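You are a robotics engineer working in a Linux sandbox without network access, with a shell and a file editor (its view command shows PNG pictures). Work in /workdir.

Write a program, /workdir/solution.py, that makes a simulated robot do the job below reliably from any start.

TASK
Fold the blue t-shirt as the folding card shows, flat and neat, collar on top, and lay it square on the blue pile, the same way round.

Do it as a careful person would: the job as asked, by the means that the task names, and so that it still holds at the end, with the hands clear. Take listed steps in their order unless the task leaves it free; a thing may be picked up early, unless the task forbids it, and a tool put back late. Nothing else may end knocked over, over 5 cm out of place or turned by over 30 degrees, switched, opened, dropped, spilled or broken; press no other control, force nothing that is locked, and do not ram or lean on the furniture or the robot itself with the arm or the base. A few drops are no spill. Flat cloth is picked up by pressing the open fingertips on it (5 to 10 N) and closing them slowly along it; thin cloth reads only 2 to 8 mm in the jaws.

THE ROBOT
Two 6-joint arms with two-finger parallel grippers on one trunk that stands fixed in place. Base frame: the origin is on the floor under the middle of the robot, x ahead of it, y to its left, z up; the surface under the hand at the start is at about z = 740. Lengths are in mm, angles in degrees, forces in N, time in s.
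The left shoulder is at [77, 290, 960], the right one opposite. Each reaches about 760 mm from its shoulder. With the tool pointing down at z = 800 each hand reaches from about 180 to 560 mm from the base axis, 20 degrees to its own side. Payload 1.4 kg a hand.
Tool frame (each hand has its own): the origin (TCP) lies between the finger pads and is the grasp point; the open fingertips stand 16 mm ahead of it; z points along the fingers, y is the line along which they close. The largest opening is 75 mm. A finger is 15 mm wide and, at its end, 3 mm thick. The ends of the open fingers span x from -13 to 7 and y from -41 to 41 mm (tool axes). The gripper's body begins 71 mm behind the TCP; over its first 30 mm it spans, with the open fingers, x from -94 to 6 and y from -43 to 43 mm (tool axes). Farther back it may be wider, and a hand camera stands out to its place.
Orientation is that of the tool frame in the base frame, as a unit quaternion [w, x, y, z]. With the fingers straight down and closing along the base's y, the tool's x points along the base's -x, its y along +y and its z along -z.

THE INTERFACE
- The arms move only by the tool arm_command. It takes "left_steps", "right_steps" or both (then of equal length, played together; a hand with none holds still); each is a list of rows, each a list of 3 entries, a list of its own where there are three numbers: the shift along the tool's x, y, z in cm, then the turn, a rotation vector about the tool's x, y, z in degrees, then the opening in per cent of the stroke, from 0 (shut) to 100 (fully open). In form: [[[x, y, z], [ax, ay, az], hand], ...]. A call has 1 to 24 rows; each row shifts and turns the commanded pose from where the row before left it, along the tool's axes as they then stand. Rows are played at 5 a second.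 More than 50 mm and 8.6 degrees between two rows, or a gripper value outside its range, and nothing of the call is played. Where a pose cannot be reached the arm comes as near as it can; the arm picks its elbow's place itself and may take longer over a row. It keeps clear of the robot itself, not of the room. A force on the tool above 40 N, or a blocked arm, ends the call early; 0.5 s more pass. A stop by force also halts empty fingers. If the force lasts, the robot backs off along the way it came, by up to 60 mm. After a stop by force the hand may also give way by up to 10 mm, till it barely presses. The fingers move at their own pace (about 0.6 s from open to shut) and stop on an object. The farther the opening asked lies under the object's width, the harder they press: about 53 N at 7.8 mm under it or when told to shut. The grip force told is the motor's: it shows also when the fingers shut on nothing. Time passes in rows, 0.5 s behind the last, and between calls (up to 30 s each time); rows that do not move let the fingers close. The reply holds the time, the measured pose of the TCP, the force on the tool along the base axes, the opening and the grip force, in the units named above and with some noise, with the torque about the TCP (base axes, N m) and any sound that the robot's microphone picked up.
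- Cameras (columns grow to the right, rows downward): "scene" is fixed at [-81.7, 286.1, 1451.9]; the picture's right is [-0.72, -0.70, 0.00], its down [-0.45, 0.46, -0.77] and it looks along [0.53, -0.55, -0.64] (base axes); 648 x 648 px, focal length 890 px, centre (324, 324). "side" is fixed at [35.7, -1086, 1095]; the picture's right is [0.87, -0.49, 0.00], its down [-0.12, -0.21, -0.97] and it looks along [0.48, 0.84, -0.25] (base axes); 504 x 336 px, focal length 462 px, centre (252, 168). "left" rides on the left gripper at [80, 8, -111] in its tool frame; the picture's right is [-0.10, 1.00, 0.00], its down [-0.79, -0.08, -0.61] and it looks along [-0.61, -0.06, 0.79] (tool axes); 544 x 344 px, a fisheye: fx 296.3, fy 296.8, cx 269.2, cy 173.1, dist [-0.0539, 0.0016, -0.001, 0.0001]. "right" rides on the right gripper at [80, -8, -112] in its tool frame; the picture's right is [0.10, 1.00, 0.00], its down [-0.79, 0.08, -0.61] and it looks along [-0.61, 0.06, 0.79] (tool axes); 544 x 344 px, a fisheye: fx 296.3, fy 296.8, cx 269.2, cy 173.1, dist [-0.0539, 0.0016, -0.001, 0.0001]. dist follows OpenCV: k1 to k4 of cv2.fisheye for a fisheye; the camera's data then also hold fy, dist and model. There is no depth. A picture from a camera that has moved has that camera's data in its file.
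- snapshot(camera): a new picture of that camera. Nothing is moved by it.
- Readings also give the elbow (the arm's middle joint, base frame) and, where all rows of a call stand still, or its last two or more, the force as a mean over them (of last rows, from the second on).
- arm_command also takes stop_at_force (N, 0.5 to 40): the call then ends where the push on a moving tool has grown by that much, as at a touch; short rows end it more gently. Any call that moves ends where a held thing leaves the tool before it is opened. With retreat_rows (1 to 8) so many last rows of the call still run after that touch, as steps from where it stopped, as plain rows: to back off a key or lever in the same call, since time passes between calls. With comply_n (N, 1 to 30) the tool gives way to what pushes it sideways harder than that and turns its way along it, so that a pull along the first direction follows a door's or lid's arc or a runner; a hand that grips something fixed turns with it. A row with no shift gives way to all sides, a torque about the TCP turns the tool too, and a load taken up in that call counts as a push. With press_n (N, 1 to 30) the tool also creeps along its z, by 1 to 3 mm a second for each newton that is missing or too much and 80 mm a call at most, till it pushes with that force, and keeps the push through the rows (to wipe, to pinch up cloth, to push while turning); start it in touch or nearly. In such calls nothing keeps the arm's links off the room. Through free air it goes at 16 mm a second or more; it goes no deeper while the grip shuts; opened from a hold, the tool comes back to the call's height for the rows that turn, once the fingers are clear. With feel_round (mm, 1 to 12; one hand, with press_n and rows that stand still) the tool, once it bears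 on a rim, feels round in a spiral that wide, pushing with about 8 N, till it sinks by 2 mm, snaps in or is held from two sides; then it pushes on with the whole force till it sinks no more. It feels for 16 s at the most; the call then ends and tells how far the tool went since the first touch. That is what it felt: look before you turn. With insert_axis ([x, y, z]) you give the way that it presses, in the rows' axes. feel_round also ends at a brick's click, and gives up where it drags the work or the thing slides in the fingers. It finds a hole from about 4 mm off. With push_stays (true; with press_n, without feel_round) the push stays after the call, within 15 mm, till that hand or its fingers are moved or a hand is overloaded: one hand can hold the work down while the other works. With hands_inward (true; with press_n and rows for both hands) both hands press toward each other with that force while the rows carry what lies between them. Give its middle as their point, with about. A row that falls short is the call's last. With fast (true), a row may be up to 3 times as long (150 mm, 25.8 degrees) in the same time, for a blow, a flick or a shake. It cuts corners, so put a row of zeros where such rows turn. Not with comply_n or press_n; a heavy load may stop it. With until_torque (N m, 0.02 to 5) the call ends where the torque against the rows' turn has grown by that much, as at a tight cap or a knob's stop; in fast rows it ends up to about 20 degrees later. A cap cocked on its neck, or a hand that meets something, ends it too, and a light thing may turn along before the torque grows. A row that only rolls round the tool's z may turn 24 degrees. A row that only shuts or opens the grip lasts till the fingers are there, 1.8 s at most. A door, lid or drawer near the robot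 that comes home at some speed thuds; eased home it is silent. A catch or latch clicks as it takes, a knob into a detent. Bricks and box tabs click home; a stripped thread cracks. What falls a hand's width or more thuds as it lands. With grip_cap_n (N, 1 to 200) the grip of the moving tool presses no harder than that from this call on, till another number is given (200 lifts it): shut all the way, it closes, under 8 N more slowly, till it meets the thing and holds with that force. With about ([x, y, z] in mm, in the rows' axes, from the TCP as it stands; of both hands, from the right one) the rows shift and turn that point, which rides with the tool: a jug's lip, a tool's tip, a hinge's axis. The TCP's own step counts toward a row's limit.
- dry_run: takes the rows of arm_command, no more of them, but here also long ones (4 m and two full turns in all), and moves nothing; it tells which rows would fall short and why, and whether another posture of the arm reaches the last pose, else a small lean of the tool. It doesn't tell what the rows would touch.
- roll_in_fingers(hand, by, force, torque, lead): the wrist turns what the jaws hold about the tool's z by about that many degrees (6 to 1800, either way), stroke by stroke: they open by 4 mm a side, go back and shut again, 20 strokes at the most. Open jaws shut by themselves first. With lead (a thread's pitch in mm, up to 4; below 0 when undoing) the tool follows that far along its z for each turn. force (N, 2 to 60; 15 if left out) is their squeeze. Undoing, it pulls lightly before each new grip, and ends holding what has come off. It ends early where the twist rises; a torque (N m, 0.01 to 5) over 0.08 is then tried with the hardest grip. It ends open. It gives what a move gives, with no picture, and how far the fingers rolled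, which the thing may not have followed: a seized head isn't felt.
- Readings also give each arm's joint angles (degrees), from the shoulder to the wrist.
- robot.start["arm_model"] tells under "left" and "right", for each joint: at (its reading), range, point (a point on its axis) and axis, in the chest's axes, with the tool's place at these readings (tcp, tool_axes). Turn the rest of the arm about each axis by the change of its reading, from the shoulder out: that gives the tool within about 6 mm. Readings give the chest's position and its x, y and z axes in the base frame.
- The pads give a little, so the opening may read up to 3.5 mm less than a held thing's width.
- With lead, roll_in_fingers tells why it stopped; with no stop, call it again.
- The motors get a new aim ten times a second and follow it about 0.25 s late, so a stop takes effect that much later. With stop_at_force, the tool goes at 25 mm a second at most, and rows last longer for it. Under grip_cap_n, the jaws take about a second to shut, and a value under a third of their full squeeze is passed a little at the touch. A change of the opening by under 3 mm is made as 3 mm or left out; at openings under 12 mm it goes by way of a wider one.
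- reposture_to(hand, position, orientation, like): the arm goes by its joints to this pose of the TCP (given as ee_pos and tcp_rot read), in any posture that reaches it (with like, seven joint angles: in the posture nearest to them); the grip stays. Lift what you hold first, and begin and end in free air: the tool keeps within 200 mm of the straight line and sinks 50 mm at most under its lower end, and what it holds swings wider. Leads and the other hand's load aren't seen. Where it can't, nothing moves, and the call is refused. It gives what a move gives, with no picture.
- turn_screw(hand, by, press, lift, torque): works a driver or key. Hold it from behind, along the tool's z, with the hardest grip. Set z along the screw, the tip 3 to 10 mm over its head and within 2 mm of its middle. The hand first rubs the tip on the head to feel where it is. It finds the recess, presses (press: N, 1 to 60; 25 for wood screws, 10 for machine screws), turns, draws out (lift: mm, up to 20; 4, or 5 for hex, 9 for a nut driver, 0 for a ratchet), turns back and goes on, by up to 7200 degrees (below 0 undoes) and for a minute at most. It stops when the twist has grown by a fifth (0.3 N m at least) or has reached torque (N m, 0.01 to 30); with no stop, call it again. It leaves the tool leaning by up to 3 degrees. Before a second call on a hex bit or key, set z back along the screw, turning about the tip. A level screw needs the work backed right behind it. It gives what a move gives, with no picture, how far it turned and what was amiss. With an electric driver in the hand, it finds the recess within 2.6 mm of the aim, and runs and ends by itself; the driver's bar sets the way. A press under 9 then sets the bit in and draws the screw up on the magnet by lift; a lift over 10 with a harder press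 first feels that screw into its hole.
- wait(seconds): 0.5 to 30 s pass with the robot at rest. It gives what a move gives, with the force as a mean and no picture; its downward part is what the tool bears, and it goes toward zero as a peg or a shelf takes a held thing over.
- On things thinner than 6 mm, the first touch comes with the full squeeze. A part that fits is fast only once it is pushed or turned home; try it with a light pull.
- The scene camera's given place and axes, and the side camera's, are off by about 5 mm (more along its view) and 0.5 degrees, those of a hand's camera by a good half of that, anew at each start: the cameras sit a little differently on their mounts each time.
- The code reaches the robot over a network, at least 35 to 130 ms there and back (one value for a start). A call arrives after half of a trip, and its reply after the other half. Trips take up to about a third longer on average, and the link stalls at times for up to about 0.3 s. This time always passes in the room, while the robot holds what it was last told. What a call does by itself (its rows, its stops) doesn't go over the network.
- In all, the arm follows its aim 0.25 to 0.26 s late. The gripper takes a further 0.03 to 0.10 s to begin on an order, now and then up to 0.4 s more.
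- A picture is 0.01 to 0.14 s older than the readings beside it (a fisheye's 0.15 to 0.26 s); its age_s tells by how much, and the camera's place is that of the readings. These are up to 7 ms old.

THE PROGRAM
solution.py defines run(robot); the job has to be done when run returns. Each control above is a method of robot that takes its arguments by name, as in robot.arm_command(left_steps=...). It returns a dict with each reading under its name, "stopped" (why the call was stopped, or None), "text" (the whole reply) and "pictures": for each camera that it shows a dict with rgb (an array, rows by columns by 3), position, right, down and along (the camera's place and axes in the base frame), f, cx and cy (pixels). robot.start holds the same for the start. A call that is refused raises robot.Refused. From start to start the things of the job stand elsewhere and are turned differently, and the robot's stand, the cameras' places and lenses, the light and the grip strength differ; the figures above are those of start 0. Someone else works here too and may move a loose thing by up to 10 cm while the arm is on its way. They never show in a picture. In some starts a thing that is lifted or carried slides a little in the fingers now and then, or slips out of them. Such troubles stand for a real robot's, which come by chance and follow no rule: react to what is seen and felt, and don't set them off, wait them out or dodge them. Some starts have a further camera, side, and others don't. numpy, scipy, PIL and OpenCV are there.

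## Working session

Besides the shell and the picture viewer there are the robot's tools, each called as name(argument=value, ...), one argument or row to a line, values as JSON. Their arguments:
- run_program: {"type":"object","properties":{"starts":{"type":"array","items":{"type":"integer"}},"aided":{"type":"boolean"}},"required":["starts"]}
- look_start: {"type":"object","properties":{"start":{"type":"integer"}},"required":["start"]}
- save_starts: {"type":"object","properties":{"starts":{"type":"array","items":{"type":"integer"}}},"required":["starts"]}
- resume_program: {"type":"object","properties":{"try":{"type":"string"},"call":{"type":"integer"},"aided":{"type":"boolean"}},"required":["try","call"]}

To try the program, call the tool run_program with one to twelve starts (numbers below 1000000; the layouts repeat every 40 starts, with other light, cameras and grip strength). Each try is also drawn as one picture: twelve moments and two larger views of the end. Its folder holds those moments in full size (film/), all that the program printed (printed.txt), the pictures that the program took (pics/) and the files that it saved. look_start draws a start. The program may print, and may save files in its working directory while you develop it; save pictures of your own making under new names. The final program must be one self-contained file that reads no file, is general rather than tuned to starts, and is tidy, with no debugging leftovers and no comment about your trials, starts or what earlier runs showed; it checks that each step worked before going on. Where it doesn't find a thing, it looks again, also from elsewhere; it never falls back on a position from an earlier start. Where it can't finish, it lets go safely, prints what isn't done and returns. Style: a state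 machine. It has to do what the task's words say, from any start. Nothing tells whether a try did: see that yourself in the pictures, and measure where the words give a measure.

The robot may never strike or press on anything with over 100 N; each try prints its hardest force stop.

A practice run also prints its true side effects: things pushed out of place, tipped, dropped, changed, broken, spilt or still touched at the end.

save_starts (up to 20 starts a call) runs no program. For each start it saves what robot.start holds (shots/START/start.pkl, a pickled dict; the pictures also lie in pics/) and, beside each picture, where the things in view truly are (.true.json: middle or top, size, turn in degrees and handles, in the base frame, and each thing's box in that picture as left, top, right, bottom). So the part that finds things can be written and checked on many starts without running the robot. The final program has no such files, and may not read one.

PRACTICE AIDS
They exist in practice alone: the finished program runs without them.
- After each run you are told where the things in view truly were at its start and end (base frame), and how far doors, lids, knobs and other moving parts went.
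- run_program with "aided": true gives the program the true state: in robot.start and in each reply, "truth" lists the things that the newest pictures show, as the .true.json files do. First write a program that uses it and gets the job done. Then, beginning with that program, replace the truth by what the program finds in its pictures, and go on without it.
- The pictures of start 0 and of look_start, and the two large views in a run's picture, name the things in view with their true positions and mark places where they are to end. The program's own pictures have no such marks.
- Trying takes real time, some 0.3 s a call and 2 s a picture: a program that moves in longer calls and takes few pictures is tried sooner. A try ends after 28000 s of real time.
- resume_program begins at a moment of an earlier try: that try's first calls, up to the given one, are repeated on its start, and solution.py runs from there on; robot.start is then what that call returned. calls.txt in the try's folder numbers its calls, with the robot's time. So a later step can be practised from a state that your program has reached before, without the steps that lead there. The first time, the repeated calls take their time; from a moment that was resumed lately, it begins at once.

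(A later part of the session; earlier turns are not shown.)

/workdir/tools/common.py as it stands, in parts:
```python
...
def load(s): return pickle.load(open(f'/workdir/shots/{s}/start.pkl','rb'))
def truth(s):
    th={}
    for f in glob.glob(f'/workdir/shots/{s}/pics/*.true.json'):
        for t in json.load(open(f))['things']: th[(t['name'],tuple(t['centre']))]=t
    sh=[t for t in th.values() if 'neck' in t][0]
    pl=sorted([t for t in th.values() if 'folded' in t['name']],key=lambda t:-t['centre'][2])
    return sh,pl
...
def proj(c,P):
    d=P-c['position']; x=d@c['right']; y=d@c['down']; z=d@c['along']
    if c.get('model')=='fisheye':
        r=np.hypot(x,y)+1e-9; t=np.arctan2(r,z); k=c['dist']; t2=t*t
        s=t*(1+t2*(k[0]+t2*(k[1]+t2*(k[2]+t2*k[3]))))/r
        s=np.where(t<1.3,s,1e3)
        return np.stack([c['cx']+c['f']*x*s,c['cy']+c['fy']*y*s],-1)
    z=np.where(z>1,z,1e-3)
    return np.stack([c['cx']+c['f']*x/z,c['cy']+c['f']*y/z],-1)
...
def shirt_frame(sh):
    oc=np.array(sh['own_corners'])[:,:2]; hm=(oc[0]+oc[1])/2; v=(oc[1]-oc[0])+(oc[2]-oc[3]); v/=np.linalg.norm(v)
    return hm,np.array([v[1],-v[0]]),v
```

View /workdir/v/a.png

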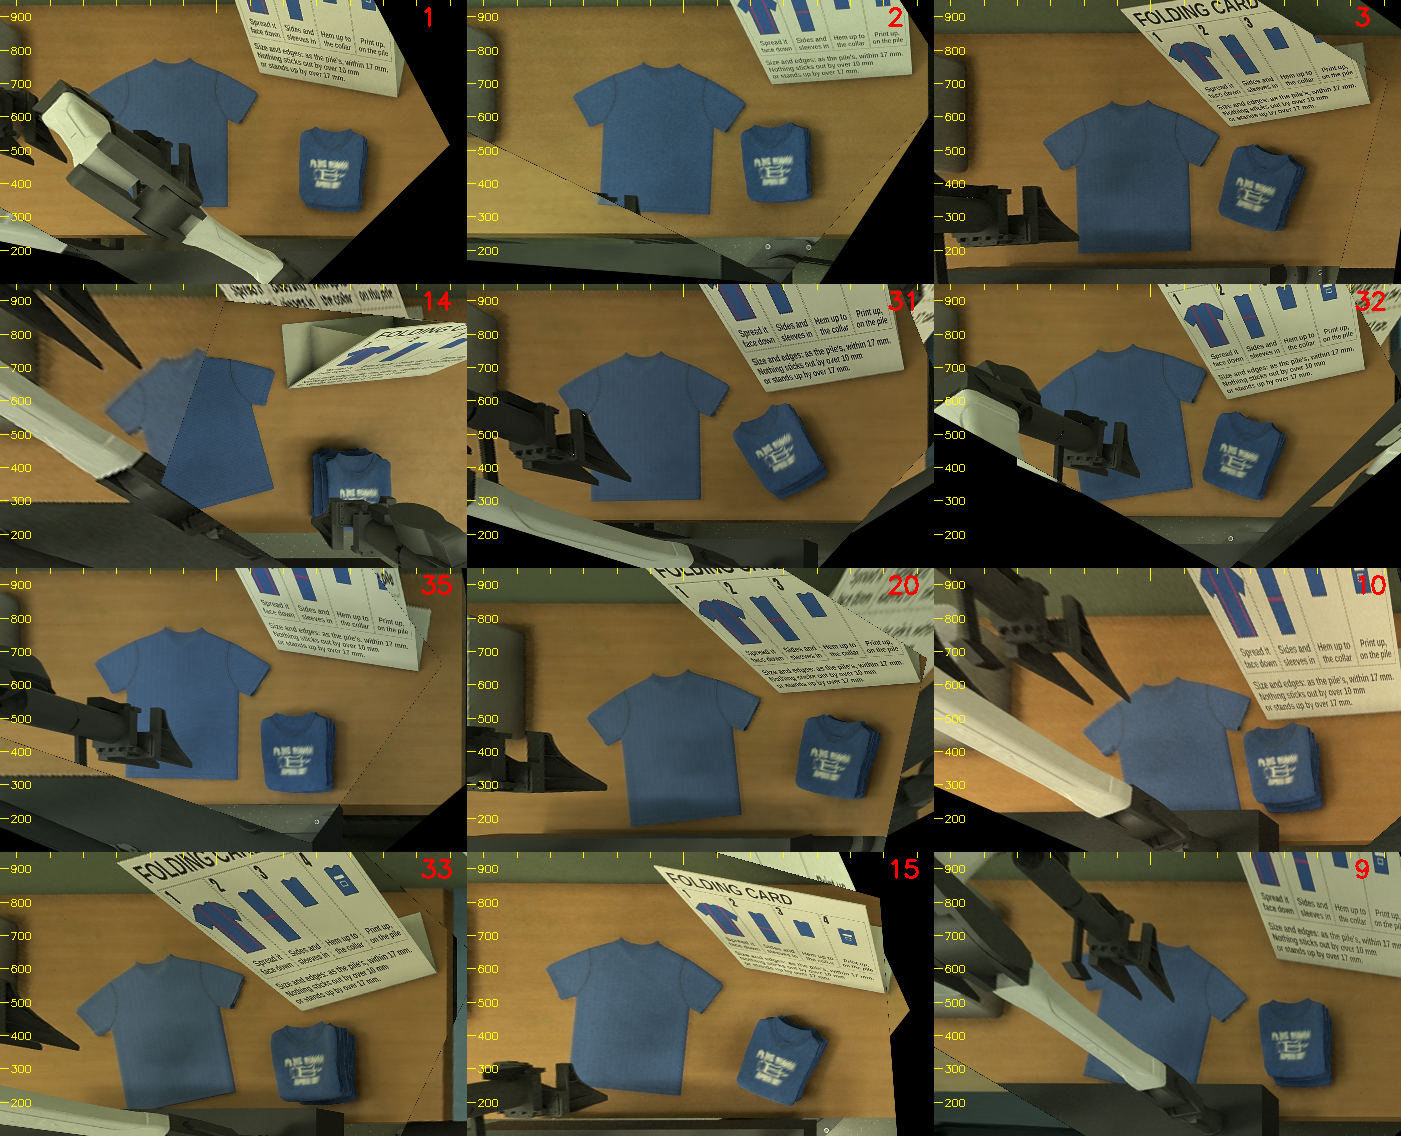

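```bash
cd /workdir/tools; cat > t2.py <<'E'
from common import *
ims=[]
for s in [3,20]:
    d=load(s); sh,pl=truth(s); o,u,v=shirt_frame(sh); c=d['pictures']['scene']
    A,B=np.meshgrid(np.arange(480,-20,-.8),np.arange(290,-290,-.8),indexing='ij')
    P=o+A[...,None]*u+B[...,None]*v
    uv=proj(c,np.concatenate([P,np.full(A.shape+(1,),742.)],-1)).astype(np.float32)
    im=cv2.remap(np.ascontiguousarray(c['rgb'][:,:,::-1]),uv[...,0],uv[...,1],cv2.INTER_CUBIC)
    m=(im[...,0].astype(int)-im[...,2]>0).astype(np.uint8)
    cs,_=cv2.findContours(m,cv2.RETR_EXTERNAL,cv2.CHAIN_APPROX_NONE); cc=max(cs,key=cv2.contourArea)
    ap=cv2.approxPolyDP(cc,2.5,True)[:,0]
    print(s,[(round(480-.8*p[1]),round(290-.8*p[0])) for p in ap])
    print([(np.round([(np.array(q[:2])-o)@u,(np.array(q[:2])-o)@v])).tolist() for q in sh['own_corners']+[sh['neck'],sh['centre']]])
    ims.append(im)
    p=pl[0]; a=np.radians(p['yaw']+90); u=np.array([np.cos(a),np.sin(a)]); v=np.array([-u[1],u[0]])
    A,B=np.meshgrid(np.arange(156,-156,-.5)[:625],np.arange(120,-120,-.5),indexing='ij')
    P=np.array(p['centre'][:2])+A[...,None]*u+B[...,None]*v
    uv=proj(c,np.concatenate([P,np.full(A.shape+(1,),800.)],-1)).astype(np.float32)
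    im=cv2.remap(np.ascontiguousarray(c['rgb'][:,:,::-1]),uv[...,0],uv[...,1],cv2.INTER_CUBIC)
    cv2.rectangle(im,(int((120-94.5)*2),int((156-114.5)*2)),(int((120+94.5)*2),int((156+114.5)*2)),(0,0,255),1)
    ims.append(np.pad(im,((0,625-im.shape[0]),(0,0),(0,0))))
cv2.imwrite('/workdir/v/a.png',np.hstack([ims[0],ims[1],ims[3]]))
E
python3 t2.py
```

```text
3 [(350, -241), (402, -154), (440, -57), (455, -34), (443, -12), (439, 9), (441, 41), (446, 62), (454, 73), (442, 87), (403, 181), (349, 271), (334, 281), (275, 240), (256, 232), (253, 222), (266, 192), (263, 184), (3, 180), (2, 64), (5, -153), (266, -152), (268, -157), (255, -184), (257, -192), (337, -242), (345, -244)]
[[-0.0, -167.0], [0.0, 167.0], [345.0, 251.0], [346.0, -252.0], [435.0, -0.0], [232.0, 0.0]]
20 [(344, -253), (392, -176), (406, -150), (436, -72), (450, -51), (438, -26), (435, -8), (438, 28), (449, 58), (438, 71), (394, 177), (350, 254), (339, 264), (333, 264), (274, 225), (258, 220), (253, 214), (253, 207), (264, 179), (264, 173), (260, 168), (5, 168), (2, 89), (4, -162), (262, -163), (265, -168), (253, -193), (253, -200), (330, -252), (338, -255)]
[[0.0, -166.0], [-0.0, 166.0], [347.0, 253.0], [347.0, -251.0], [435.0, 1.0], [232.0, 1.0]]
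```

View /workdir/v/a.png

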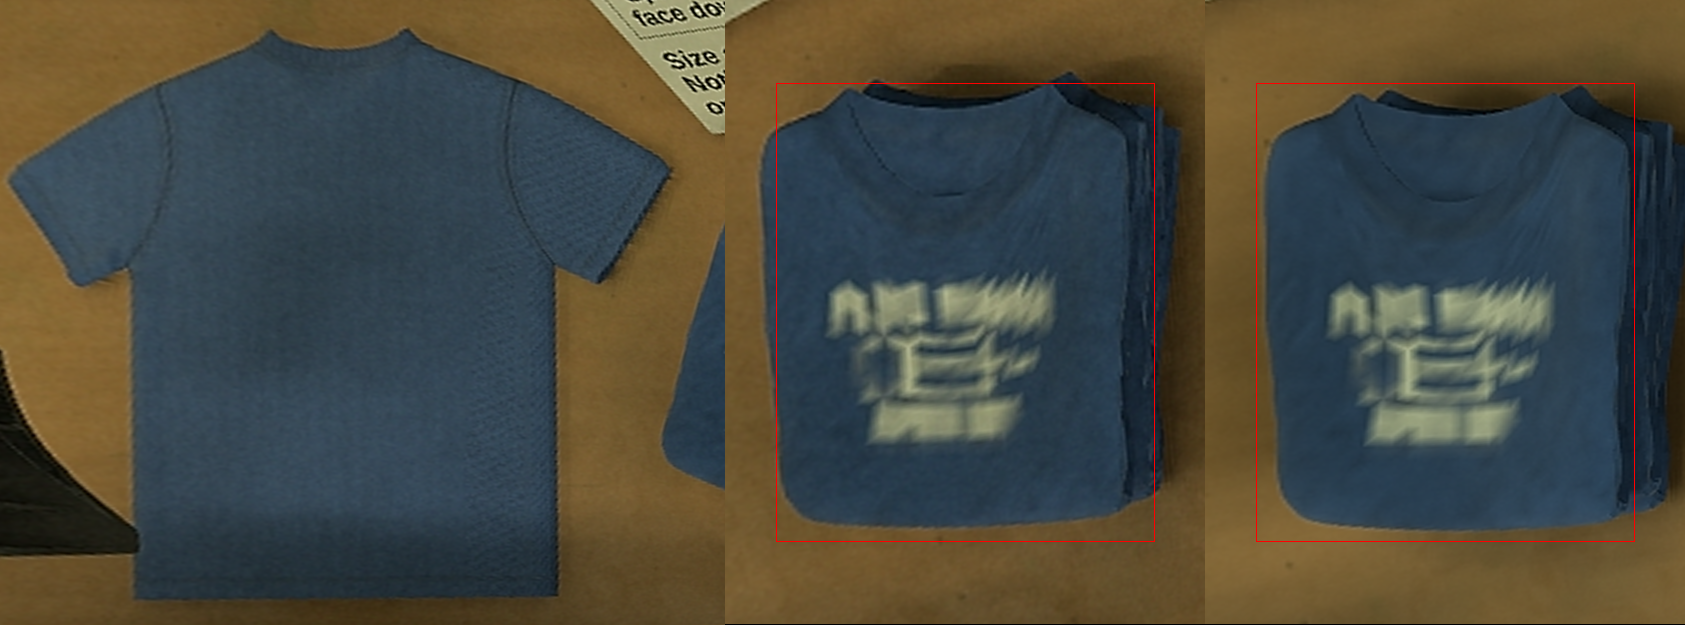

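```bash
cd /workdir/tools; cat > t3.py <<'E'
from common import *
from scipy.optimize import least_squares
from scipy.spatial.transform import Rotation as Rot
from scipy.spatial import cKDTree
HALF=[(0,166.5),(265,167),(251,206),(254,211),(341,256),(348,253),(378,208),(402,167),(418,125),(437,70),(451,54),(440,32),(435,0)]
OUT=np.array(HALF+[(a,-b) for a,b in HALF[-2::-1]],float)
def dense(poly,step=1.):
    P=[];N=[]
    for a,b in zip(poly,np.roll(poly,-1,0)):
        L=np.linalg.norm(b-a); n=max(1,int(L/step)); t=(np.arange(n)+.5)/n
        P.append(a+t[:,None]*(b-a)); d=(b-a)/L; N.append(np.tile([-d[1],d[0]],(n,1)))
    return np.vstack(P),np.vstack(N)
TP,TN=dense(OUT); tree=cKDTree(TP)
def rays(c,uv):
    x=(uv[:,0]-c['cx'])/c['f']; y=(uv[:,1]-c['cy'])/c.get('fy',c['f'])
    if c.get('model')=='fisheye':
        rd=np.hypot(x,y)+1e-9; t=rd.copy(); k=c['dist']
        for _ in range(8): t2=t*t; t=rd/(1+t2*(k[0]+t2*(k[1]+t2*(k[2]+t2*k[3]))))
        d=np.stack([x/rd*np.sin(t),y/rd*np.sin(t),np.cos(t)],1)
    else: d=np.stack([x,y,np.ones_like(x)],1); d/=np.linalg.norm(d,axis=1)[:,None]
    return d@np.array([c['right'],c['down'],c['along']])
def edges(c):
    im=cv2.GaussianBlur(c['rgb'].astype(np.float32),(0,0),0.8)+4
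    q=np.log(im[...,2]/im[...,0])
    blue=(q>0.2)&(im[...,2]>22); wood=(q<-0.55)&(im[...,0]>1.08*im[...,1])
    nb=cv2.dilate(blue.astype(np.uint8),np.ones((7,7)))>0; nw=cv2.dilate(wood.astype(np.uint8),np.ones((7,7)))>0
    d=im[...,2]-im[...,0]; lvl=-0.25*0
    def loc(m): 
        m=m.astype(np.float32); return cv2.blur(d*m,(11,11))/(cv2.blur(m,(11,11))+1e-6)
    e=d-(loc(cv2.erode(blue.astype(np.uint8),np.ones((3,3))))+loc(cv2.erode(wood.astype(np.uint8),np.ones((3,3)))))/2; ok=nb&nw
    pts=[]
    for ax in (0,1):
        a=e[:-1,:-1]; b=e[1:,:-1] if ax==0 else e[:-1,1:]
        i,j=np.nonzero((a*b<0)&ok[:-1,:-1]&(abs(a-b)>4)); t=a[i,j]/(a[i,j]-b[i,j])
        pts.append(np.stack([j+t*(ax==1),i+t*(ax==0)],1))
    return np.vstack(pts)
def fit(c,sh,hand):
    o,u,v=shirt_frame(sh); uv=edges(c); D=rays(c,uv)
    def plane(x):
        d=Rot.from_rotvec(x[3:],degrees=True).apply(D); p=c['position']+x[:3]
        t=(742-p[2])/np.minimum(d[:,2],-1e-3); P=p[:2]+t[:,None]*d[:,:2]-o
        return np.stack([P@u,P@v],1),t
    x=np.zeros(6); sig=np.array([8,8,8,4,4,4] if hand else [5,5,5,.5,.5,.5])
    for gate in (50,35,25,15,10,6,4,4):
        Q,t=plane(x); dist,i=tree.query(Q); k=dist<gate
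        if k.sum()<30: return None
        def res(x):
            Q,t=plane(x); return np.r_[((Q-TP[i])*TN[i]).sum(1)[k]/3,x/sig]
        x=least_squares(res,x,loss='soft_l1').x
    return x,k.sum(),np.sqrt(np.mean(dist[k]**2))
if __name__=='__main__':
  for s in range(0,24):
    d=load(s); sh,pl=truth(s); out=f'{s:2d} '
    for n in ('scene','left','right'):
        c=d['pictures'][n]; r=fit(c,sh,n!='scene')
        if r is None: continue
        out+=f' | {n[0]} {r[0][:3]} {r[0][3:]} {r[1]} {r[2]:.1f}'
        if n!='scene':
            p=np.array(d[n+'_ee_pos']); out+=' tcp'+str(c['position']+r[0][:3]+Rot.from_rotvec(r[0][3:],degrees=True).apply(p-c['position'])-p)
    print(out)
E
python3 t3.py
```

```text
 0  | s [-10.  -17.6   8.9] [1.3 0.3 0.8] 939 0.8 | l [-10.4  -3.5   4.9] [-0.7 -1.5  0.6] 905 1.0 tcp[-7.4 -4.1  7.1] | r [ 4.7 -0.4  3.4] [-3.4  1.   3. ] 850 1.2 tcp[ 2.2 -3.1  1.5]
 1  | s [2.2 0.4 4.8] [0.5 0.  0.5] 639 1.3 | l [ 1.5 -4.7  6.2] [-1.   1.3  3.4] 790 0.7 tcp[-0.8 -2.   4.5] | r [-13.   14.6   0.6] [ 1.8 -3.  -3. ] 778 1.0 tcp[-6.8 13.7  5.3]
 2  | s [-1.3  1.5  5.9] [-0.  -0.1 -0.6] 1028 1.1 | l [-3.7 -1.8  3.5] [ 1.7 -0.7 -2. ] 738 0.6 tcp[-2.8 -1.3  4.1] | r [-17.8  21.7 -11.9] [ 4.9 -5.3 -4.8] 599 1.2 tcp[-7.2 23.7 -3.4]
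 3  | s [-7.9 -0.8  5.4] [-0.6  0.1 -0.6] 944 1.3 | l [ 6.  -3.4 10.5] [2.3 2.1 1.7] 810 1.3 tcp[2.2 3.4 7.4] | r [ 2.8 -8.1  5.1] [0.6 1.1 2.5] 904 0.9 tcp[ 0.1 -3.4  3.7]
 4  | s [-0.3 -5.9 15.8] [-0.6 -0.2  0.3] 528 1.1 | l [-0.3  4.8  4.8] [-1.8  0.7  0.8] 925 1.1 tcp[-1.6  2.4  4.1] | r [-7.7 12.   3.2] [ 3.7 -0.1 -7.1] 804 1.2 tcp[-6.6  9.2  3.8]
 5  | s [-1.6 -2.1  4.7] [-0.3  0.1 -0.2] 867 1.2 | l [-11.8  -0.5  -2.6] [ 0.5 -3.9 -2. ] 892 0.9 tcp[-4.7 -2.5  3.2] | r [ 36.6 110.2  52.8] [-11.3   4.9   1.1] 576 1.2 tcp[26.7 88.7 47. ]
 6  | s [-5.8 -8.9 11.1] [-0.5  0.3 -0.1] 848 1.1 | l [ 0.3 -5.9  9. ] [ 3.2 -0.2  1.4] 898 0.7 tcp[0.8 2.3 8.9] | r [-2.2 -2.4 -1.1] [ 0.8 -1.9  6.5] 1035 0.9 tcp[-0.4  8.4  1.8]
 7  | s [-11.3  -8.3  14.6] [-0.3  0.6  0. ] 552 1.2 | l [-5.1 -5.2  4.9] [ 1.5 -0.9  3.7] 808 1.1 tcp[-3.1  3.   6.1] | r [ 3.  -9.3  3.6] [-0.1  0.9  4.1] 938 1.2 tcp[ 0.2 -4.   2.4]
 8  | s [ 14.3 -13.7   9.4] [1.3 0.5 0. ] 752 1.0 | l [-2.4 -4.2 -3.3] [ 0.  -3.6 -2. ] 886 0.8 tcp[ 4.1 -7.1  2. ] | r [ 0.   8.5 -5.8] [-2.7 -2.   0.9] 961 1.0 tcp[ 3.7  4.5 -3.3]
 9  | s [ -1.4 -17.5  13. ] [-0.3  0.5  0.3] 496 1.3 | l [ 4.1 -1.3 -4.5] [ 0.9 -0.3  1.3] 922 0.9 tcp[ 5.   2.4 -4.1] | r [4.2 5.6 9. ] [-1.4  2.7 -4.5] 988 1.2 tcp[-0.6 -3.3  5.3]
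10  | s [ 2.7 -9.5  4.4] [-0.1 -0.5 -0.4] 544 1.3 | l [ 0.3 -3.1  3.1] [0.6 1.1 2.8] 915 1.1 tcp[-1.4  2.   1.6] | r [ 5.1 -2.6 -3.1] [-0.3 -1.9  3.4] 692 1.1 tcp[ 8.1  1.7 -0.5]
11  | s [ 6.7 -3.7 -0.5] [-0.1  0.3 -0. ] 424 1.3 | l [-5.6 -1.5 -0.2] [-1.1 -3.7 -0. ] 691 1.2 tcp[ 1.5 -3.5  5.4] | r [ 7.7 -7.1 10.7] [ 0.5  3.9 -0.7] 933 1.1 tcp[ 0.  -7.   5.6]
12  | s [13.7  1.   0.5] [-0.1  0.4  0.2] 634 1.2 | l [-2.5 -4.5  3.9] [-0.5  0.1  2.2] 932 0.9 tcp[-2.5 -2.4  3.8] | r [-8.2 15.6 -6.9] [-0.3 -3.2 -2.4] 916 0.8 tcp[-1.9 11.4 -2.3]
13  | s [-5.7 -6.8 -6.1] [ 0.4 -0.3  0.1] 941 1.0 | l [ 1.7 -1.2  6.3] [0.9 2.1 3.4] 943 0.9 tcp[-2.   5.4  3.3] | r [12.8 -6.5 10.2] [-1.2  4.8  2.7] 1018 1.1 tcp[ 2.6 -5.4  3.7]
14  | s [ 5.8 -3.6 -1.3] [ 0.   0.5 -0. ] 944 1.1 | l [-3.5 -4.6  2. ] [-0.5 -0.4  5.4] 966 0.8 tcp[-2.4  2.1  2.6] | r [-3.3 -0.2 -4.1] [-0.2 -1.9  0.8] 952 1.0 tcp[ 0.2  0.6 -1.5]
15  | s [-2.2 -1.6  3.9] [-0.6  0.2  0. ] 796 1.3 | l [ 3.5 -1.2  2.1] [-0.6  0.5  2. ] 725 1.1 tcp[2.7 0.3 1.5] | r [ 0.4 10.8 -1.7] [-0.7 -2.5 -3.1] 990 0.9 tcp[5.5 5.  1.9]
16  | s [-6.2 -2.1  8.4] [-0.4 -0.4  0.4] 990 1.2 | l [ 2.4 -2.1 -1.9] [ 1.1  0.1 -1. ] 1042 0.8 tcp[ 2.1 -1.3 -2.2] | r [-0.7  1.8  7. ] [-1.6  2.4 -0.5] 908 1.0 tcp[-5.4 -2.   3.5]
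17  | s [2.3 3.5 4.5] [0.  0.3 0.3] 873 1.2 | l [-1.7  0.4 -0.4] [ 2.1 -1.7 -2.8] 799 1.0 tcp[1.1 0.4 1.7] | r [3.5 0.9 5.6] [-1.1  0.9  2.3] 956 0.8 tcp[1.2 1.9 4.1]
18  | s [-2.3 -4.5  2.2] [-0.1  0.3  0.3] 673 1.2 | l [2.7 2.3 6.1] [ 3.6  0.9 -2.5] 864 0.8 tcp[0.6 5.8 4.4] | r [-6.9  3.8  5.3] [ 0.1 -1.3 -0.3] 962 0.8 tcp[-4.3  3.5  7.2]
19  | s [-8.  -5.6 12.7] [-0.1  0.2 -0.4] 843 1.2 | l [6.4 2.8 1.6] [ 1.   1.7 -2.1] 824 0.8 tcp[ 2.8  1.8 -0.9] | r [-4.7  1.4  3.6] [-1.6 -1.   1.5] 990 1.1 tcp[-2.9  0.3  4.8]
20  | s [-2.9 -3.2  8.1] [-0.3 -0.  -0.1] 901 1.2 | l [-8.4 -8.9 -9. ] [-2.  -4.7  2.1] 806 1.1 tcp[ 1.  -9.9 -1.9] | r [-2.8  5.6 -1. ] [ 1.4 -2.1 -3.1] 739 1.3 tcp[1.8 3.8 2.1]
21  | s [-13.4 -19.1   0.2] [ 1.3 -0.1  0.8] 811 1.0 | l [-5.9 -6.2 -8.4] [-0.7 -2.1  2.3] 894 0.7 tcp[-1.5 -4.3 -5.3] | r [-7.9  3.8 -6.4] [ 0.1 -5.1 -1.2] 807 1.1 tcp[1.9 2.3 1.1]
22  | s [ 0.2 -2.   1.6] [ 0.2 -0.2  0.3] 839 1.1 | l [14.3 -0.6  8.2] [2.3 3.8 1. ] 971 0.8 tcp[6.8 5.3 2.9] | r [-2.  -5.4  3. ] [1.5 0.7 1.9] 1022 1.0 tcp[-3.8  0.1  2.4]
23  | s [-4.3 -0.2  5. ] [-0.3 -0.1 -0.2] 695 1.4 | l [ 4.9 -6.3 -4.2] [ 2.5 -1.   1.2] 821 1.3 tcp[ 6.9  0.3 -3.1] | r [0.1 5.8 1.4] [-0.3 -2.  -0.8] 864 1.2 tcp[4.2 4.1 4.3]
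```

```bash
cd /workdir; mkdir -p src; cat > src/lib0.py <<'E'
import numpy as np, time, os, sys, pickle, cv2
from scipy.spatial.transform import Rotation as Rot
np.set_printoptions(precision=1, suppress=True, linewidth=200)
HANDS=('left','right')
DOWN=np.diag([-1.,1,-1]); UP=np.array([0,0,1.])
TABLE=738.
def quat(q): return Rot.from_quat([q[1],q[2],q[3],q[0]]).as_matrix()
def rot(axis,deg): return Rot.from_rotvec(np.asarray(axis,float)*deg,degrees=True).as_matrix()
def rotvec(R): return Rot.from_matrix(R).as_rotvec(degrees=True)
def ori(yaw,tilt=0,side=0): return rot(UP,yaw)@rot((1,0,0),side)@rot((0,1,0),-tilt)@DOWN
def heading(d): return np.degrees(np.arctan2(d[1],d[0]))
def dirn(a): return np.array([np.cos(np.radians(a)),np.sin(np.radians(a)),0.])
def wrap(a): return (a+180)%360-180
BASE={'left':np.array([60.,300,960]),'right':np.array([60.,-300,960])}
L1,L2,L3,L4,OFF=264.,252.3,74.,166.3,44.
def ik(h,p,R):
    """azimuth, shoulder, elbow, wrist pitch, wrist yaw, roll (deg), and the stretch of the arm in mm"""
    W=p-L4*R[:,2]-OFF*R[:,0]-BASE[h]; az=heading(W); e=dirn(az); n=np.cross(UP,e)
    z=R[:,2]; q5=np.degrees(np.arcsin(np.clip(z@n,-1,1))); pitch=np.arctan2(z@e,z[2])%(2*np.pi)
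    r=W@e-20-L3*np.sin(pitch); v=W[2]-L3*np.cos(pitch); D=np.hypot(r,v)
    el=np.arccos(np.clip((D*D-L1*L1-L2*L2)/(2*L1*L2),-1,1))
    q2=np.arctan2(r,v)-np.arctan2(L2*np.sin(el),L1+L2*np.cos(el))
    x0=np.cos(pitch)*e-np.sin(pitch)*UP; y0=np.cross(z,x0)
    q6=np.degrees(np.arctan2(R[:,0]@y0,R[:,0]@x0))
    q2,el,pitch=np.degrees([q2,el,pitch])
    return np.array([az,q2,el+13.76,pitch-q2-el-13.76,q5,q6]),D
def fk(h,q):
    az,q2,q3,q4,q5,q6=q; e=dirn(az); n=np.cross(UP,e)
    d=lambda a: np.sin(np.radians(a))*e+np.cos(np.radians(a))*UP
    S=BASE[h]+20*e; E=S+L1*d(q2); P=E+L2*d(q2+q3-13.76); pitch=q2+q3+q4
    W=P+L3*d(pitch); x0=d(pitch+90); z=np.cos(np.radians(q5))*d(pitch)+np.sin(np.radians(q5))*n
    x=rot(z,q6)@x0; R=np.stack([x,np.cross(z,x),z],1); p=W+L4*z+OFF*x
    ax=[UP,n,n,n,np.cross(d(pitch),n),z]; pts=[BASE[h],S,E,P,W,W]
    J=np.array([np.r_[np.cross(a,p-o),a] for a,o in zip(ax,pts)]).T
    return p,R,J,pts
def reach_ok(h,p,R,margin=0):
    q,D=ik(h,p,R)
    return D<508-margin and abs(q[3])<85 and abs(q[4])<85 and abs(q[5])<115 and q[2]<170
class Body:
    def __init__(s,robot):
        s.robot=robot; s.r=robot.start; s.t0=time.time(); s.log=[]; s.n=0
        s.cmd={h:s.pose(h) for h in HANDS}; s.grip={h:100. for h in HANDS}
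    def pose(s,h): return np.array(s.r[h+'_ee_pos'],float),quat(s.r[h+'_tcp_rot'])
    def note(s,tag,hands):
        r=s.r; s.n+=1
        s.log.append((tag,{h:s.cmd[h] for h in HANDS},{k:v for k,v in r.items() if k not in('pictures','text')}))
        out='#%d %s t%.1f real%.0f'%(s.n,tag,r['time_s'],time.time()-s.t0)
        for h in hands:
            p,R=s.pose(h); out+=' | %s %s e%s r%s F%s g%.1f'%(h[0],p.round(0),(p-s.cmd[h][0]).round(0),rotvec(R@s.cmd[h][1].T).round(0),np.round(r[h+'_ft_force']),r[h+'_finger_gap'])
        print(out.replace('. ',' ').replace('.]',']').replace('  ',' ').replace('  ',' '),r['stopped'] or '',flush=True)
        extra=[l for l in r['text'].split('\n') if not l.startswith(('left_','right_','chest','time_s','left joints','right joints'))]
        if extra and not r['stopped']: print('   ',extra)
        pickle.dump(s.log,open('log.pkl','wb')); pickle.dump((s.cmd,s.grip),open('cmd_%03d.pkl'%s.n,'wb'))
    def play(s,tag,paths,**kw):
        """paths: hand -> list of (p,R,opening mm), one per row; longer steps are split"""
        n=max(len(v) for v in paths.values()); paths={h:v+[v[-1]]*(n-len(v)) for h,v in paths.items()}
        rows={h:[] for h in paths}; poses={h:[] for h in paths}; at={h:s.cmd[h] for h in paths}
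        lim=(145,25) if kw.get('fast') else (48,8.4)
        for k in range(n):
            m=1
            for h in paths:
                p,R,g=paths[h][k]; m=max(m,np.linalg.norm(p-at[h][0])/lim[0],np.linalg.norm(rotvec(at[h][1].T@R))/lim[1])
            m=int(np.ceil(m))
            for h in paths:
                p,R,g=paths[h][k]; p0,R0=at[h]; rv=rotvec(R0.T@R)/m; dp=(p-p0)/m
                for i in range(m):
                    rows[h].append([(R0.T@dp/10).tolist(),rv.tolist(),float(np.clip(g/.75,0,100))]); R0=R0@rot(rv,1); p0=p0+dp; poses[h].append((p0,R0))
                    if not reach_ok(h,p0,R0,-6): print('   !reach',h,p0,*ik(h,p0,R0))
                at[h]=(np.array(p,float),R); s.grip[h]=g
        N=len(rows[next(iter(rows))]); per=int(np.ceil(N/np.ceil(N/24)))
        for i in range(0,N,per):
            s.r=s.robot.arm_command(**{h+'_steps':rows[h][i:i+per] for h in rows},**kw)
            for h in rows: s.cmd[h]=poses[h][i:i+per][-1]
            s.note(tag,paths)
        return s.r
    def snap(s,*cams):
        out=[]
        for c in cams:
            r=s.robot.snapshot(camera=c); s.n+=1; out.append(r['pictures'][c]); s.truth=r.get('truth')
            pickle.dump((s.cmd,s.grip),open('cmd_%03d.pkl'%s.n,'wb'))
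        return out
def start_no(): return int(os.getcwd().split('start')[-1].split('_')[0])
E
cat > src/e1.py <<'E'
def run(robot):
    b=Body(robot); st=start_no()
    for h in HANDS:
        q,D=ik(h,*b.pose(h)); print(h,q,D,b.r[h+'_joint angles'],fk(h,q)[0]-b.pose(h)[0])
    sh=[t for t in robot.start['truth'] if 'neck' in t][0]
    y=sh['own_corners'][1][1]+110
    for p,R in (([330,y,0],ori(0)),([400,y+20,0],ori(0,30)),([330,y,0],ori(-90,0))):
        p=np.array(p,float)
        b.play('over',{'left':[(p+[0,0,830],R,40)]})
        for z in (780,770,760,750,740,730,720,710,730,750,770,800):
            b.play('z%d'%z,{'left':[(p+[0,0,z],R,40)]*3})
    p=np.array([400,y,900.]);R=ori(0)
    for d in ([0,0,0],[50,0,0],[55,0,0],[60,0,0],[55,0,0],[50,0,0],[45,0,0],[45,50,0],[45,45,0],[45,40,0],[45,35,0],[150,0,0],[150,0,50],[150,0,45],[150,0,40],[150,0,35],[150,0,30]):
        b.play('air',{'left':[(p+d,ori(0,20),40)]})
E
cat src/lib0.py src/e1.py > solution.py
```

```text
(no output)
```

run_program(
  starts=[0,9],
  aided=true,
)

```text
start 0: the program ran to its end; ended at 68 s after 56 calls; force stops 1, the hardest at 42 N; side effects: none; picture: runs/004_start0/film.png
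truly, at the start (base frame, mm): blue t-shirt middle [465.0, -4.0, 742.0], its own corners (two of the hem, then the upper outer ends) [[268.0, -211.0, 742.0], [207.0, 117.0, 742.0], [531.0, 265.0, 743.0], [625.0, -231.0, 743.0]], the middle of its top edge [664.0, 34.0, 742.0], 100% lying open; folded blue t-shirt middle [312.0, -438.0, 792.0], turned -84.0 degrees; folded blue t-shirt middle [324.0, -433.0, 771.0], turned -83.0 degrees; folded blue t-shirt middle [318.0, -431.0, 750.0], turned -85.0 degrees
truly, at the end (base frame, mm): blue t-shirt middle [465.0, -4.0, 742.0], its own corners (two of the hem, then the upper outer ends) [[268.0, -211.0, 742.0], [207.0, 117.0, 742.0], [531.0, 265.0, 743.0], [625.0, -231.0, 743.0]], the middle of its top edge [664.0, 34.0, 742.0], 100% lying open; folded blue t-shirt middle [312.0, -438.0, 792.0], turned -84.0 degrees; folded blue t-shirt middle [324.0, -433.0, 771.0], turned -83.0 degrees; folded blue t-shirt middle [318.0, -431.0, 750.0], turned -85.0 degrees; grey tote middle [596.0, 600.0, 777.0], turned 0.0 degrees
']
#37 z750 t47.8 real34 | l [328 225 773] e[-2 -2 23] r[0 0 0] F[-1 -0 -2] g40.0 
    ['stops so far: 1, the hardest at 42 N']
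#38 z770 t49.0 real35 | l [330 224 794] e[ 0 -3 24] r[0 0 0] F[ 0 1 -2] g40.0 
    ['stops so far: 1, the hardest at 42 N']
#39 z800 t50.2 real36 | l [329 224 824] e[-1 -3 24] r[-0 0 0] F[-0 2 -1] g40.0 
    ['stops so far: 1, the hardest at 42 N']
#40 air t53.0 real37 | l [399 219 920] e[-1 -8 20] r[ 0 1 -3] F[ 0 -0 -1] g40.0 
    ['stops so far: 1, the hardest at 42 N']
#41 air t54.1 real39 | l [450 220 931] e[ 0 -7 31] r[-1 -2 0] F[-5 0 -1] g40.0 
    ['stops so far: 1, the hardest at 42 N']
#42 air t54.9 real39 | l [453 220 932] e[-2 -7 32] r[-0 -1 0] F[-5 -0 -1] g40.0 
    ['stops so far: 1, the hardest at 42 N']
#43 air t55.7 real40 | l [459 221 932] e[-1 -6 32] r[-0 -1 0] F[-5 -0 -2] g40.0 
    ['stops so far: 1, the hardest at 42 N']
#44 air t56.5 real40 | l [459 221 932] e[ 4 -6 32] r[-0 -1 0] F[ 1 -1 0] g40.0 
    ['stops so far: 1, the hardest at 42 N']
#45 air t57.5 real41 | l [454 221 927] e[ 4 -6 27] r[-0 -1 0] F[ 2 -2 -0] g40.0 
    ['stops so far: 1, the hardest at 42 N']
#46 air t58.4 real42 | l [450 222 922] e[ 5 -5 22] r[0 0 0] F[ 4 -1 -0] g40.0 
    ['stops so far: 1, the hardest at 42 N']
#47 air t59.4 real43 | l [445 277 922] e[ 0 -0 22] r[1 1 2] F[ 5 -1 1] g40.0 
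    ['stops so far: 1, the hardest at 42 N']
#48 air t60.2 real43 | l [445 274 922] e[ 0 2 22] r[0 1 0] F[ 3 0 -1] g40.0 
    ['stops so far: 1, the hardest at 42 N']
#49 air t61.0 real44 | l [445 268 922] e[ 0 1 22] r[ 0 1 -0] F[ 2 1 -1] g40.0 
    ['stops so far: 1, the hardest at 42 N']
#50 air t61.8 real45 | l [445 262 922] e[-0 0 22] r[ 0 1 -0] F[-0 0 -2] g40.0 
    ['stops so far: 1, the hardest at 42 N']
#51 air t63.0 real46 | l [556 224 934] e[ 6 -3 34] r[-1 -3 -1] F[-6 1 -2] g40.0 
    ['stops so far: 1, the hardest at 42 N']
#52 air t64.3 real48 | l [552 225 986] e[ 2 -2 36] r[-1 -2 -0] F[-6 2 -4] g40.0 
    ['stops so far: 1, the hardest at 42 N']
#53 air t65.2 real49 | l [550 225 983] e[-0 -2 38] r[-1 -1 -0] F[2 0 3] g40.0 
    ['stops so far: 1, the hardest at 42 N']
#54 air t66.0 real49 | l [550 226 975] e[-0 -2 35] r[-1 -1 -0] F[ 3 -1 2] g40.0 
    ['stops so far: 1, the hardest at 42 N']
#55 air t66.8 real50 | l [551 225 969] e[ 1 -2 34] r[-1 -0 -0] F[3 0 2] g40.0 
    ['stops so far: 1, the hardest at 42 N']
#56 air t67.6 real50 | l [551 225 961] e[ 1 -2 31] r[-0 -0 -0] F[ 3 -0 2] g40.0 
    ['stops so far: 1, the hardest at 42 N']

start 9: the program ran to its end; ended at 68 s after 56 calls; force stops 1, the hardest at 47 N; side effects: none; picture: runs/004_start9/film.png
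truly, at the start (base frame, mm): blue t-shirt middle [452.0, -28.0, 742.0], its own corners (two of the hem, then the upper outer ends) [[189.0, -138.0, 742.0], [264.0, 187.0, 742.0], [621.0, 192.0, 743.0], [507.0, -299.0, 743.0]], the middle of its top edge [650.0, -73.0, 742.0], 100% lying open; folded blue t-shirt middle [341.0, -473.0, 792.0], turned -87.0 degrees; folded blue t-shirt middle [353.0, -471.0, 771.0], turned -85.0 degrees; folded blue t-shirt middle [347.0, -468.0, 750.0], turned -88.0 degrees
truly, at the end (base frame, mm): blue t-shirt middle [452.0, -28.0, 742.0], its own corners (two of the hem, then the upper outer ends) [[189.0, -138.0, 742.0], [264.0, 187.0, 742.0], [621.0, 192.0, 743.0], [507.0, -299.0, 743.0]], the middle of its top edge [650.0, -73.0, 742.0], 100% lying open; folded blue t-shirt middle [341.0, -473.0, 792.0], turned -87.0 degrees; folded blue t-shirt middle [353.0, -471.0, 771.0], turned -85.0 degrees; folded blue t-shirt middle [347.0, -468.0, 750.0], turned -88.0 degrees; grey tote middle [596.0, 550.0, 777.0], turned 0.0 degrees
e hardest at 47 N']
#37 z750 t48.5 real34 | l [326 298 776] e[-4 1 26] r[0 1 1] F[-0 0 -2] g39.9 
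    ['stops so far: 1, the hardest at 47 N']
#38 z770 t49.8 real35 | l [327 298 796] e[-3 1 26] r[0 1 1] F[ 1 -0 -2] g39.9 
    ['stops so far: 1, the hardest at 47 N']
#39 z800 t51.0 real36 | l [328 297 827] e[-2 -0 27] r[0 1 0] F[ 0 0 -1] g39.9 
    ['stops so far: 1, the hardest at 47 N']
#40 air t53.9 real37 | l [401 296 920] e[ 1 -1 20] r[-0 2 -1] F[-1 0 -2] g39.9 
    ['stops so far: 1, the hardest at 47 N']
#41 air t55.0 real39 | l [454 296 933] e[ 4 -1 33] r[-0 -1 -0] F[-4 -0 -2] g39.9 
    ['stops so far: 1, the hardest at 47 N']
#42 air t55.8 real39 | l [456 296 933] e[ 1 -1 33] r[ 0 -0 -0] F[-4 -0 -1] g39.9 
    ['stops so far: 1, the hardest at 47 N']
#43 air t56.6 real40 | l [461 296 933] e[ 1 -1 33] r[-0 -0 -0] F[-5 -0 -2] g39.9 
    ['stops so far: 1, the hardest at 47 N']
#44 air t57.4 real40 | l [461 296 933] e[ 6 -1 33] r[-0 -0 -0] F[ 0 -0 -0] g39.9 
    ['stops so far: 1, the hardest at 47 N']
#45 air t58.2 real41 | l [456 296 929] e[ 6 -1 29] r[ 0 1 -0] F[ 4 -0 1] g39.9 
    ['stops so far: 1, the hardest at 47 N']
#46 air t59.0 real41 | l [450 296 926] e[ 5 -1 26] r[ 0 1 -0] F[ 5 -0 0] g39.9 
    ['stops so far: 1, the hardest at 47 N']
#47 air t60.1 real43 | l [447 350 927] e[ 2 3 27] r[1 1 2] F[ 0 1 -1] g39.9 
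    ['stops so far: 1, the hardest at 47 N']
#48 air t60.9 real43 | l [448 347 927] e[ 3 5 27] r[1 1 1] F[2 1 0] g39.9 
    ['stops so far: 1, the hardest at 47 N']
#49 air t61.7 real44 | l [448 342 927] e[ 3 5 27] r[1 1 0] F[3 1 1] g39.9 
    ['stops so far: 1, the hardest at 47 N']
#50 air t62.5 real45 | l [449 336 927] e[ 4 4 27] r[1 1 0] F[4 2 0] g39.9 
    ['stops so far: 1, the hardest at 47 N']
#51 air t63.7 real46 | l [562 297 937] e[12 -0 37] r[-0 -2 -0] F[-6 0 -2] g39.9 
    ['stops so far: 1, the hardest at 47 N']
#52 air t64.8 real46 | l [556 297 988] e[ 6 0 38] r[ 0 -2 -0] F[-9 0 -4] g39.9 
    ['stops so far: 1, the hardest at 47 N']
#53 air t65.7 real47 | l [552 297 983] e[ 2 0 38] r[ 0 -0 -0] F[-4 -0 0] g39.9 
    ['stops so far: 1, the hardest at 47 N']
#54 air t66.5 real48 | l [550 297 973] e[ 0 0 33] r[ 0 1 -0] F[1 0 2] g39.9 
    ['stops so far: 1, the hardest at 47 N']
#55 air t67.3 real49 | l [551 298 964] e[ 1 1 29] r[ 0 1 -0] F[ 5 -1 2] g39.9 
    ['stops so far: 1, the hardest at 47 N']
#56 air t68.1 real49 | l [551 297 954] e[ 1 0 24] r[ 0 2 -0] F[4 0 2] g39.9 
    ['stops so far: 1, the hardest at 47 N']
```

```bash
cd /workdir; ls runs; head -30 runs/*start0/printed.txt
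```

```text
003_start3
004_start0
004_start9
left [-31.4  15.9  87.9  76.2  -0.7 -30.7] 412.05853486783775 [31.3, 15.9, 0.0, 87.9, 76.3, 89.3, 30.7] [-0. -0.  0.]
right [20.7 20.3 87.2 72.5  0.7 20.3] 413.80823169666945 [20.8, 20.3, 0.0, 87.2, 72.5, 89.3, 20.4] [0. 0. 0.]
#1 over t1.4 real1 | l [326 226 837] e[-4 -1 7] r[0 1 1] F[-1 0 1] g40.0 
#2 z780 t2.8 real2 | l [334 225 784] e[ 4 -2 4] r[-0 -0 0] F[1 1 2] g40.0 
#3 z770 t4.1 real2 | l [335 224 774] e[ 5 -2 4] r[-0 -1 0] F[1 0 2] g40.0 
#4 z760 t5.3 real3 | l [334 224 764] e[ 4 -3 4] r[-0 -1 0] F[ 0 -1 0] g40.0 
#5 z750 t6.5 real4 | l [334 224 756] e[ 4 -3 6] r[-0 -0 0] F[ 1 -0 3] g40.0 
#6 z740 t7.7 real5 | l [334 224 755] e[ 4 -3 15] r[-0 -0 0] F[-0 0 11] g40.0 
#7 z730 t8.9 real6 | l [334 225 755] e[ 4 -2 25] r[-0 -0 0] F[-2 -1 21] g39.8 
#8 z720 t10.2 real7 | l [334 225 755] e[ 4 -2 35] r[-0 0 0] F[-3 0 30] g39.8 
#9 z710 t11.4 real7 | l [332 226 752] e[ 2 -1 42] r[0 1 0] F[-1 -0 35] g39.8 
#10 z730 t12.6 real9 | l [334 225 755] e[ 4 -2 25] r[-0 0 0] F[ 3 -2 20] g39.8 
#11 z750 t13.8 real9 | l [334 225 756] e[ 4 -2 6] r[-0 -0 0] F[ 4 -2 6] g39.8 
#12 z770 t15.0 real10 | l [329 226 766] e[-1 -1 -4] r[-0 0 0] F[ 2 -1 -2] g40.0 
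#13 z800 t16.2 real11 | l [326 226 795] e[-4 -0 -5] r[-0 1 0] F[-0 -1 -2] g40.0 
#14 over t17.7 real12 | l [392 244 824] e[-8 -3 -6] r[-0 3 -0] F[ 3 -1 -0] g40.0 
#15 z780 t19.1 real13 | l [400 244 782] e[ 0 -3 2] r[-1 -0 -0] F[-0 -0 2] g40.0 
#16 z770 t20.3 real14 | l [403 244 775] e[ 3 -3 5] r[-1 -0 0] F[0 0 3] g40.0 
#17 z760 t21.5 real14 | l [403 244 765] e[ 3 -3 5] r[-1 -0 0] F[ 1 -0 2] g40.0 
#18 z750 t22.8 real15 | l [404 244 754] e[ 4 -3 4] r[-1 -0 -0] F[1 0 3] g40.0 
#19 z740 t24.0 real17 | l [405 244 752] e[ 5 -4 12] r[-1 -1 0] F[-5 -0 13] g39.8 
#20 z730 t25.2 real17 | l [405 244 751] e[ 5 -4 21] r[-0 -1 0] F[-11 -2 25] g39.8 
#21 z720 t26.3 real18 | l [405 243 751] e[ 5 -4 31] r[ 0 -1 -0] F[-3 -2 6] g39.8 stopped in row 3 (left hand): the force on the tool passed its limit at 42 N (the readings are from after the stop); the commanded pose is now the measured one
#22 z710 t27.5 real19 | l [405 243 751] e[ 5 -4 41] r[ 0 -1 0] F[-8 -1 15] g39.8 
    ['stops so far: 1, the hardest at 42 N']
#23 z730 t28.7 real19 | l [402 244 752] e[ 2 -3 22] r[ 0 -0 -0] F[ 0 -1 -3] g40.0 
    ['stops so far: 1, the hardest at 42 N']
#24 z750 t29.9 real21 | l [400 244 773] e[-0 -3 23] r[ 0 0 -0] F[ 0 -0 -2] g40.0 
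    ['stops so far: 1, the hardest at 42 N']
#25 z770 t31.1 real22 | l [400 244 793] e[ 0 -3 23] r[ 0 -0 -0] F[-1 -1 -2] g40.0 
```

```bash
cd /workdir; cat > tools/k.py <<'E'
import sys; sys.path.insert(0,'/workdir/src')
from lib0 import *
np.set_printoptions(precision=2)
for run in ('004_start0','004_start9'):
  log=pickle.load(open(f'/workdir/runs/{run}/log.pkl','rb'))
  A=[];B=[]
  for tag,cmd,r in log[:20]:
    p,R=np.array(r['left_ee_pos']),quat(r['left_tcp_rot']); q,_=ik('left',p,R); qc,_=ik('left',*cmd['left'])
    J=fk('left',q)[2]; J[:3]/=1000
    tau=J.T@np.r_[r['left_ft_force'],r['left_moment']]
    if run=='004_start0': print(tag,q-qc,tau)
    A.append(np.radians(q-qc));B.append(tau)
  A=np.array(A);B=np.array(B); print('K',(A*B).sum(0)/(A*A).sum(0))
E
python3 tools/k.py; ls -la --time-style=full-iso runs/004_start*/log.pkl runs/004_start*/cmd_001.pkl
```

```text
over [ 0.01 -0.53 -0.86  2.61 -0.3  -1.24] [ 0.05 -0.08  0.21  0.29 -0.07 -0.01]
z780 [-0.01 -0.25 -0.86  0.66 -0.37 -0.36] [ 0.3  -0.53 -0.44 -0.02  0.13  0.  ]
z770 [-0.02 -0.37 -0.88  0.48 -0.29 -0.37] [ 0.08 -0.73 -0.56 -0.   -0.01 -0.03]
z760 [-0.12 -0.5  -0.73  0.57 -0.31 -0.35] [-0.28 -0.1  -0.1   0.01 -0.2  -0.07]
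z750 [-0.15 -0.6  -0.89  1.08 -0.26 -0.38] [-0.01 -0.94 -0.68 -0.02 -0.08 -0.03]
z740 [-0.13 -2.33 -1.11  3.02 -0.26 -0.36] [ 0.02 -2.75 -1.13  0.62  0.06 -0.02]
z730 [-0.08 -4.13 -1.25  4.97 -0.26 -0.42] [-0.27 -5.11 -1.82  1.36 -0.04 -0.07]
z720 [ 0.01 -5.48 -2.01  7.66 -0.28 -0.33] [-0.18 -7.24 -2.39  2.12  0.06 -0.05]
z710 [ 0.04 -6.61 -2.3   9.91 -0.24 -0.42] [-0.12 -8.7  -3.48  2.07  0.13 -0.07]
z730 [ 0.02 -3.87 -1.68  5.49 -0.22 -0.33] [-0.33 -5.64 -3.67  0.22 -0.05 -0.13]
z750 [ 0.03 -0.61 -0.92  1.11 -0.26 -0.31] [-0.22 -2.18 -2.33 -0.65 -0.06 -0.08]
z770 [-0.03  0.88 -0.02 -0.57 -0.3  -0.37] [-0.04 -0.09 -0.83 -0.65 -0.06 -0.08]
z800 [-0.04  0.88  0.35 -0.37 -0.32 -0.26] [-0.19  0.52  0.27 -0.17 -0.11 -0.04]
over [-0.2   1.16 -0.85  2.54 -0.78 -0.63] [-0.22 -0.22 -1.04 -0.64 -0.14 -0.04]
z780 [-0.16 -0.42 -0.16  0.45 -0.65 -0.45] [-0.07 -0.48 -0.23 -0.   -0.04 -0.  ]
z770 [-0.09 -0.71 -0.35  0.46 -0.59 -0.46] [ 0.04 -0.84 -0.66 -0.22 -0.   -0.  ]
z760 [-0.03 -0.59 -0.59  0.7  -0.63 -0.42] [-0.09 -0.71 -0.8  -0.33 -0.05 -0.05]
z750 [-0.09 -0.31 -0.69  0.51 -0.63 -0.35] [ 0.07 -0.91 -0.74 -0.26  0.01 -0.01]
z740 [-0.11 -2.09 -0.71  1.96 -0.54 -0.45] [-0.25 -3.12 -0.52  0.12  0.1   0.03]
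z730 [-0.37 -4.17 -0.75  4.06  0.02 -0.44] [-1.08 -6.06 -0.71  0.34  0.04 -0.04]
K [99.73 75.48 75.1  10.27  3.16  3.89]
K [-56.11  74.97  62.48  10.65   9.65   2.9 ]
-rw-r--r-- 1 agent agent    478 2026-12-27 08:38:51.804050112 +0000 runs/004_start0/cmd_001.pkl
-rw-r--r-- 1 agent agent 127582 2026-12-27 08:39:41.431495042 +0000 runs/004_start0/log.pkl
-rw-r--r-- 1 agent agent    478 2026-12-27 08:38:52.083494741 +0000 runs/004_start9/cmd_001.pkl
-rw-r--r-- 1 agent agent 131362 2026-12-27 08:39:40.196028179 +0000 runs/004_start9/log.pkl
```

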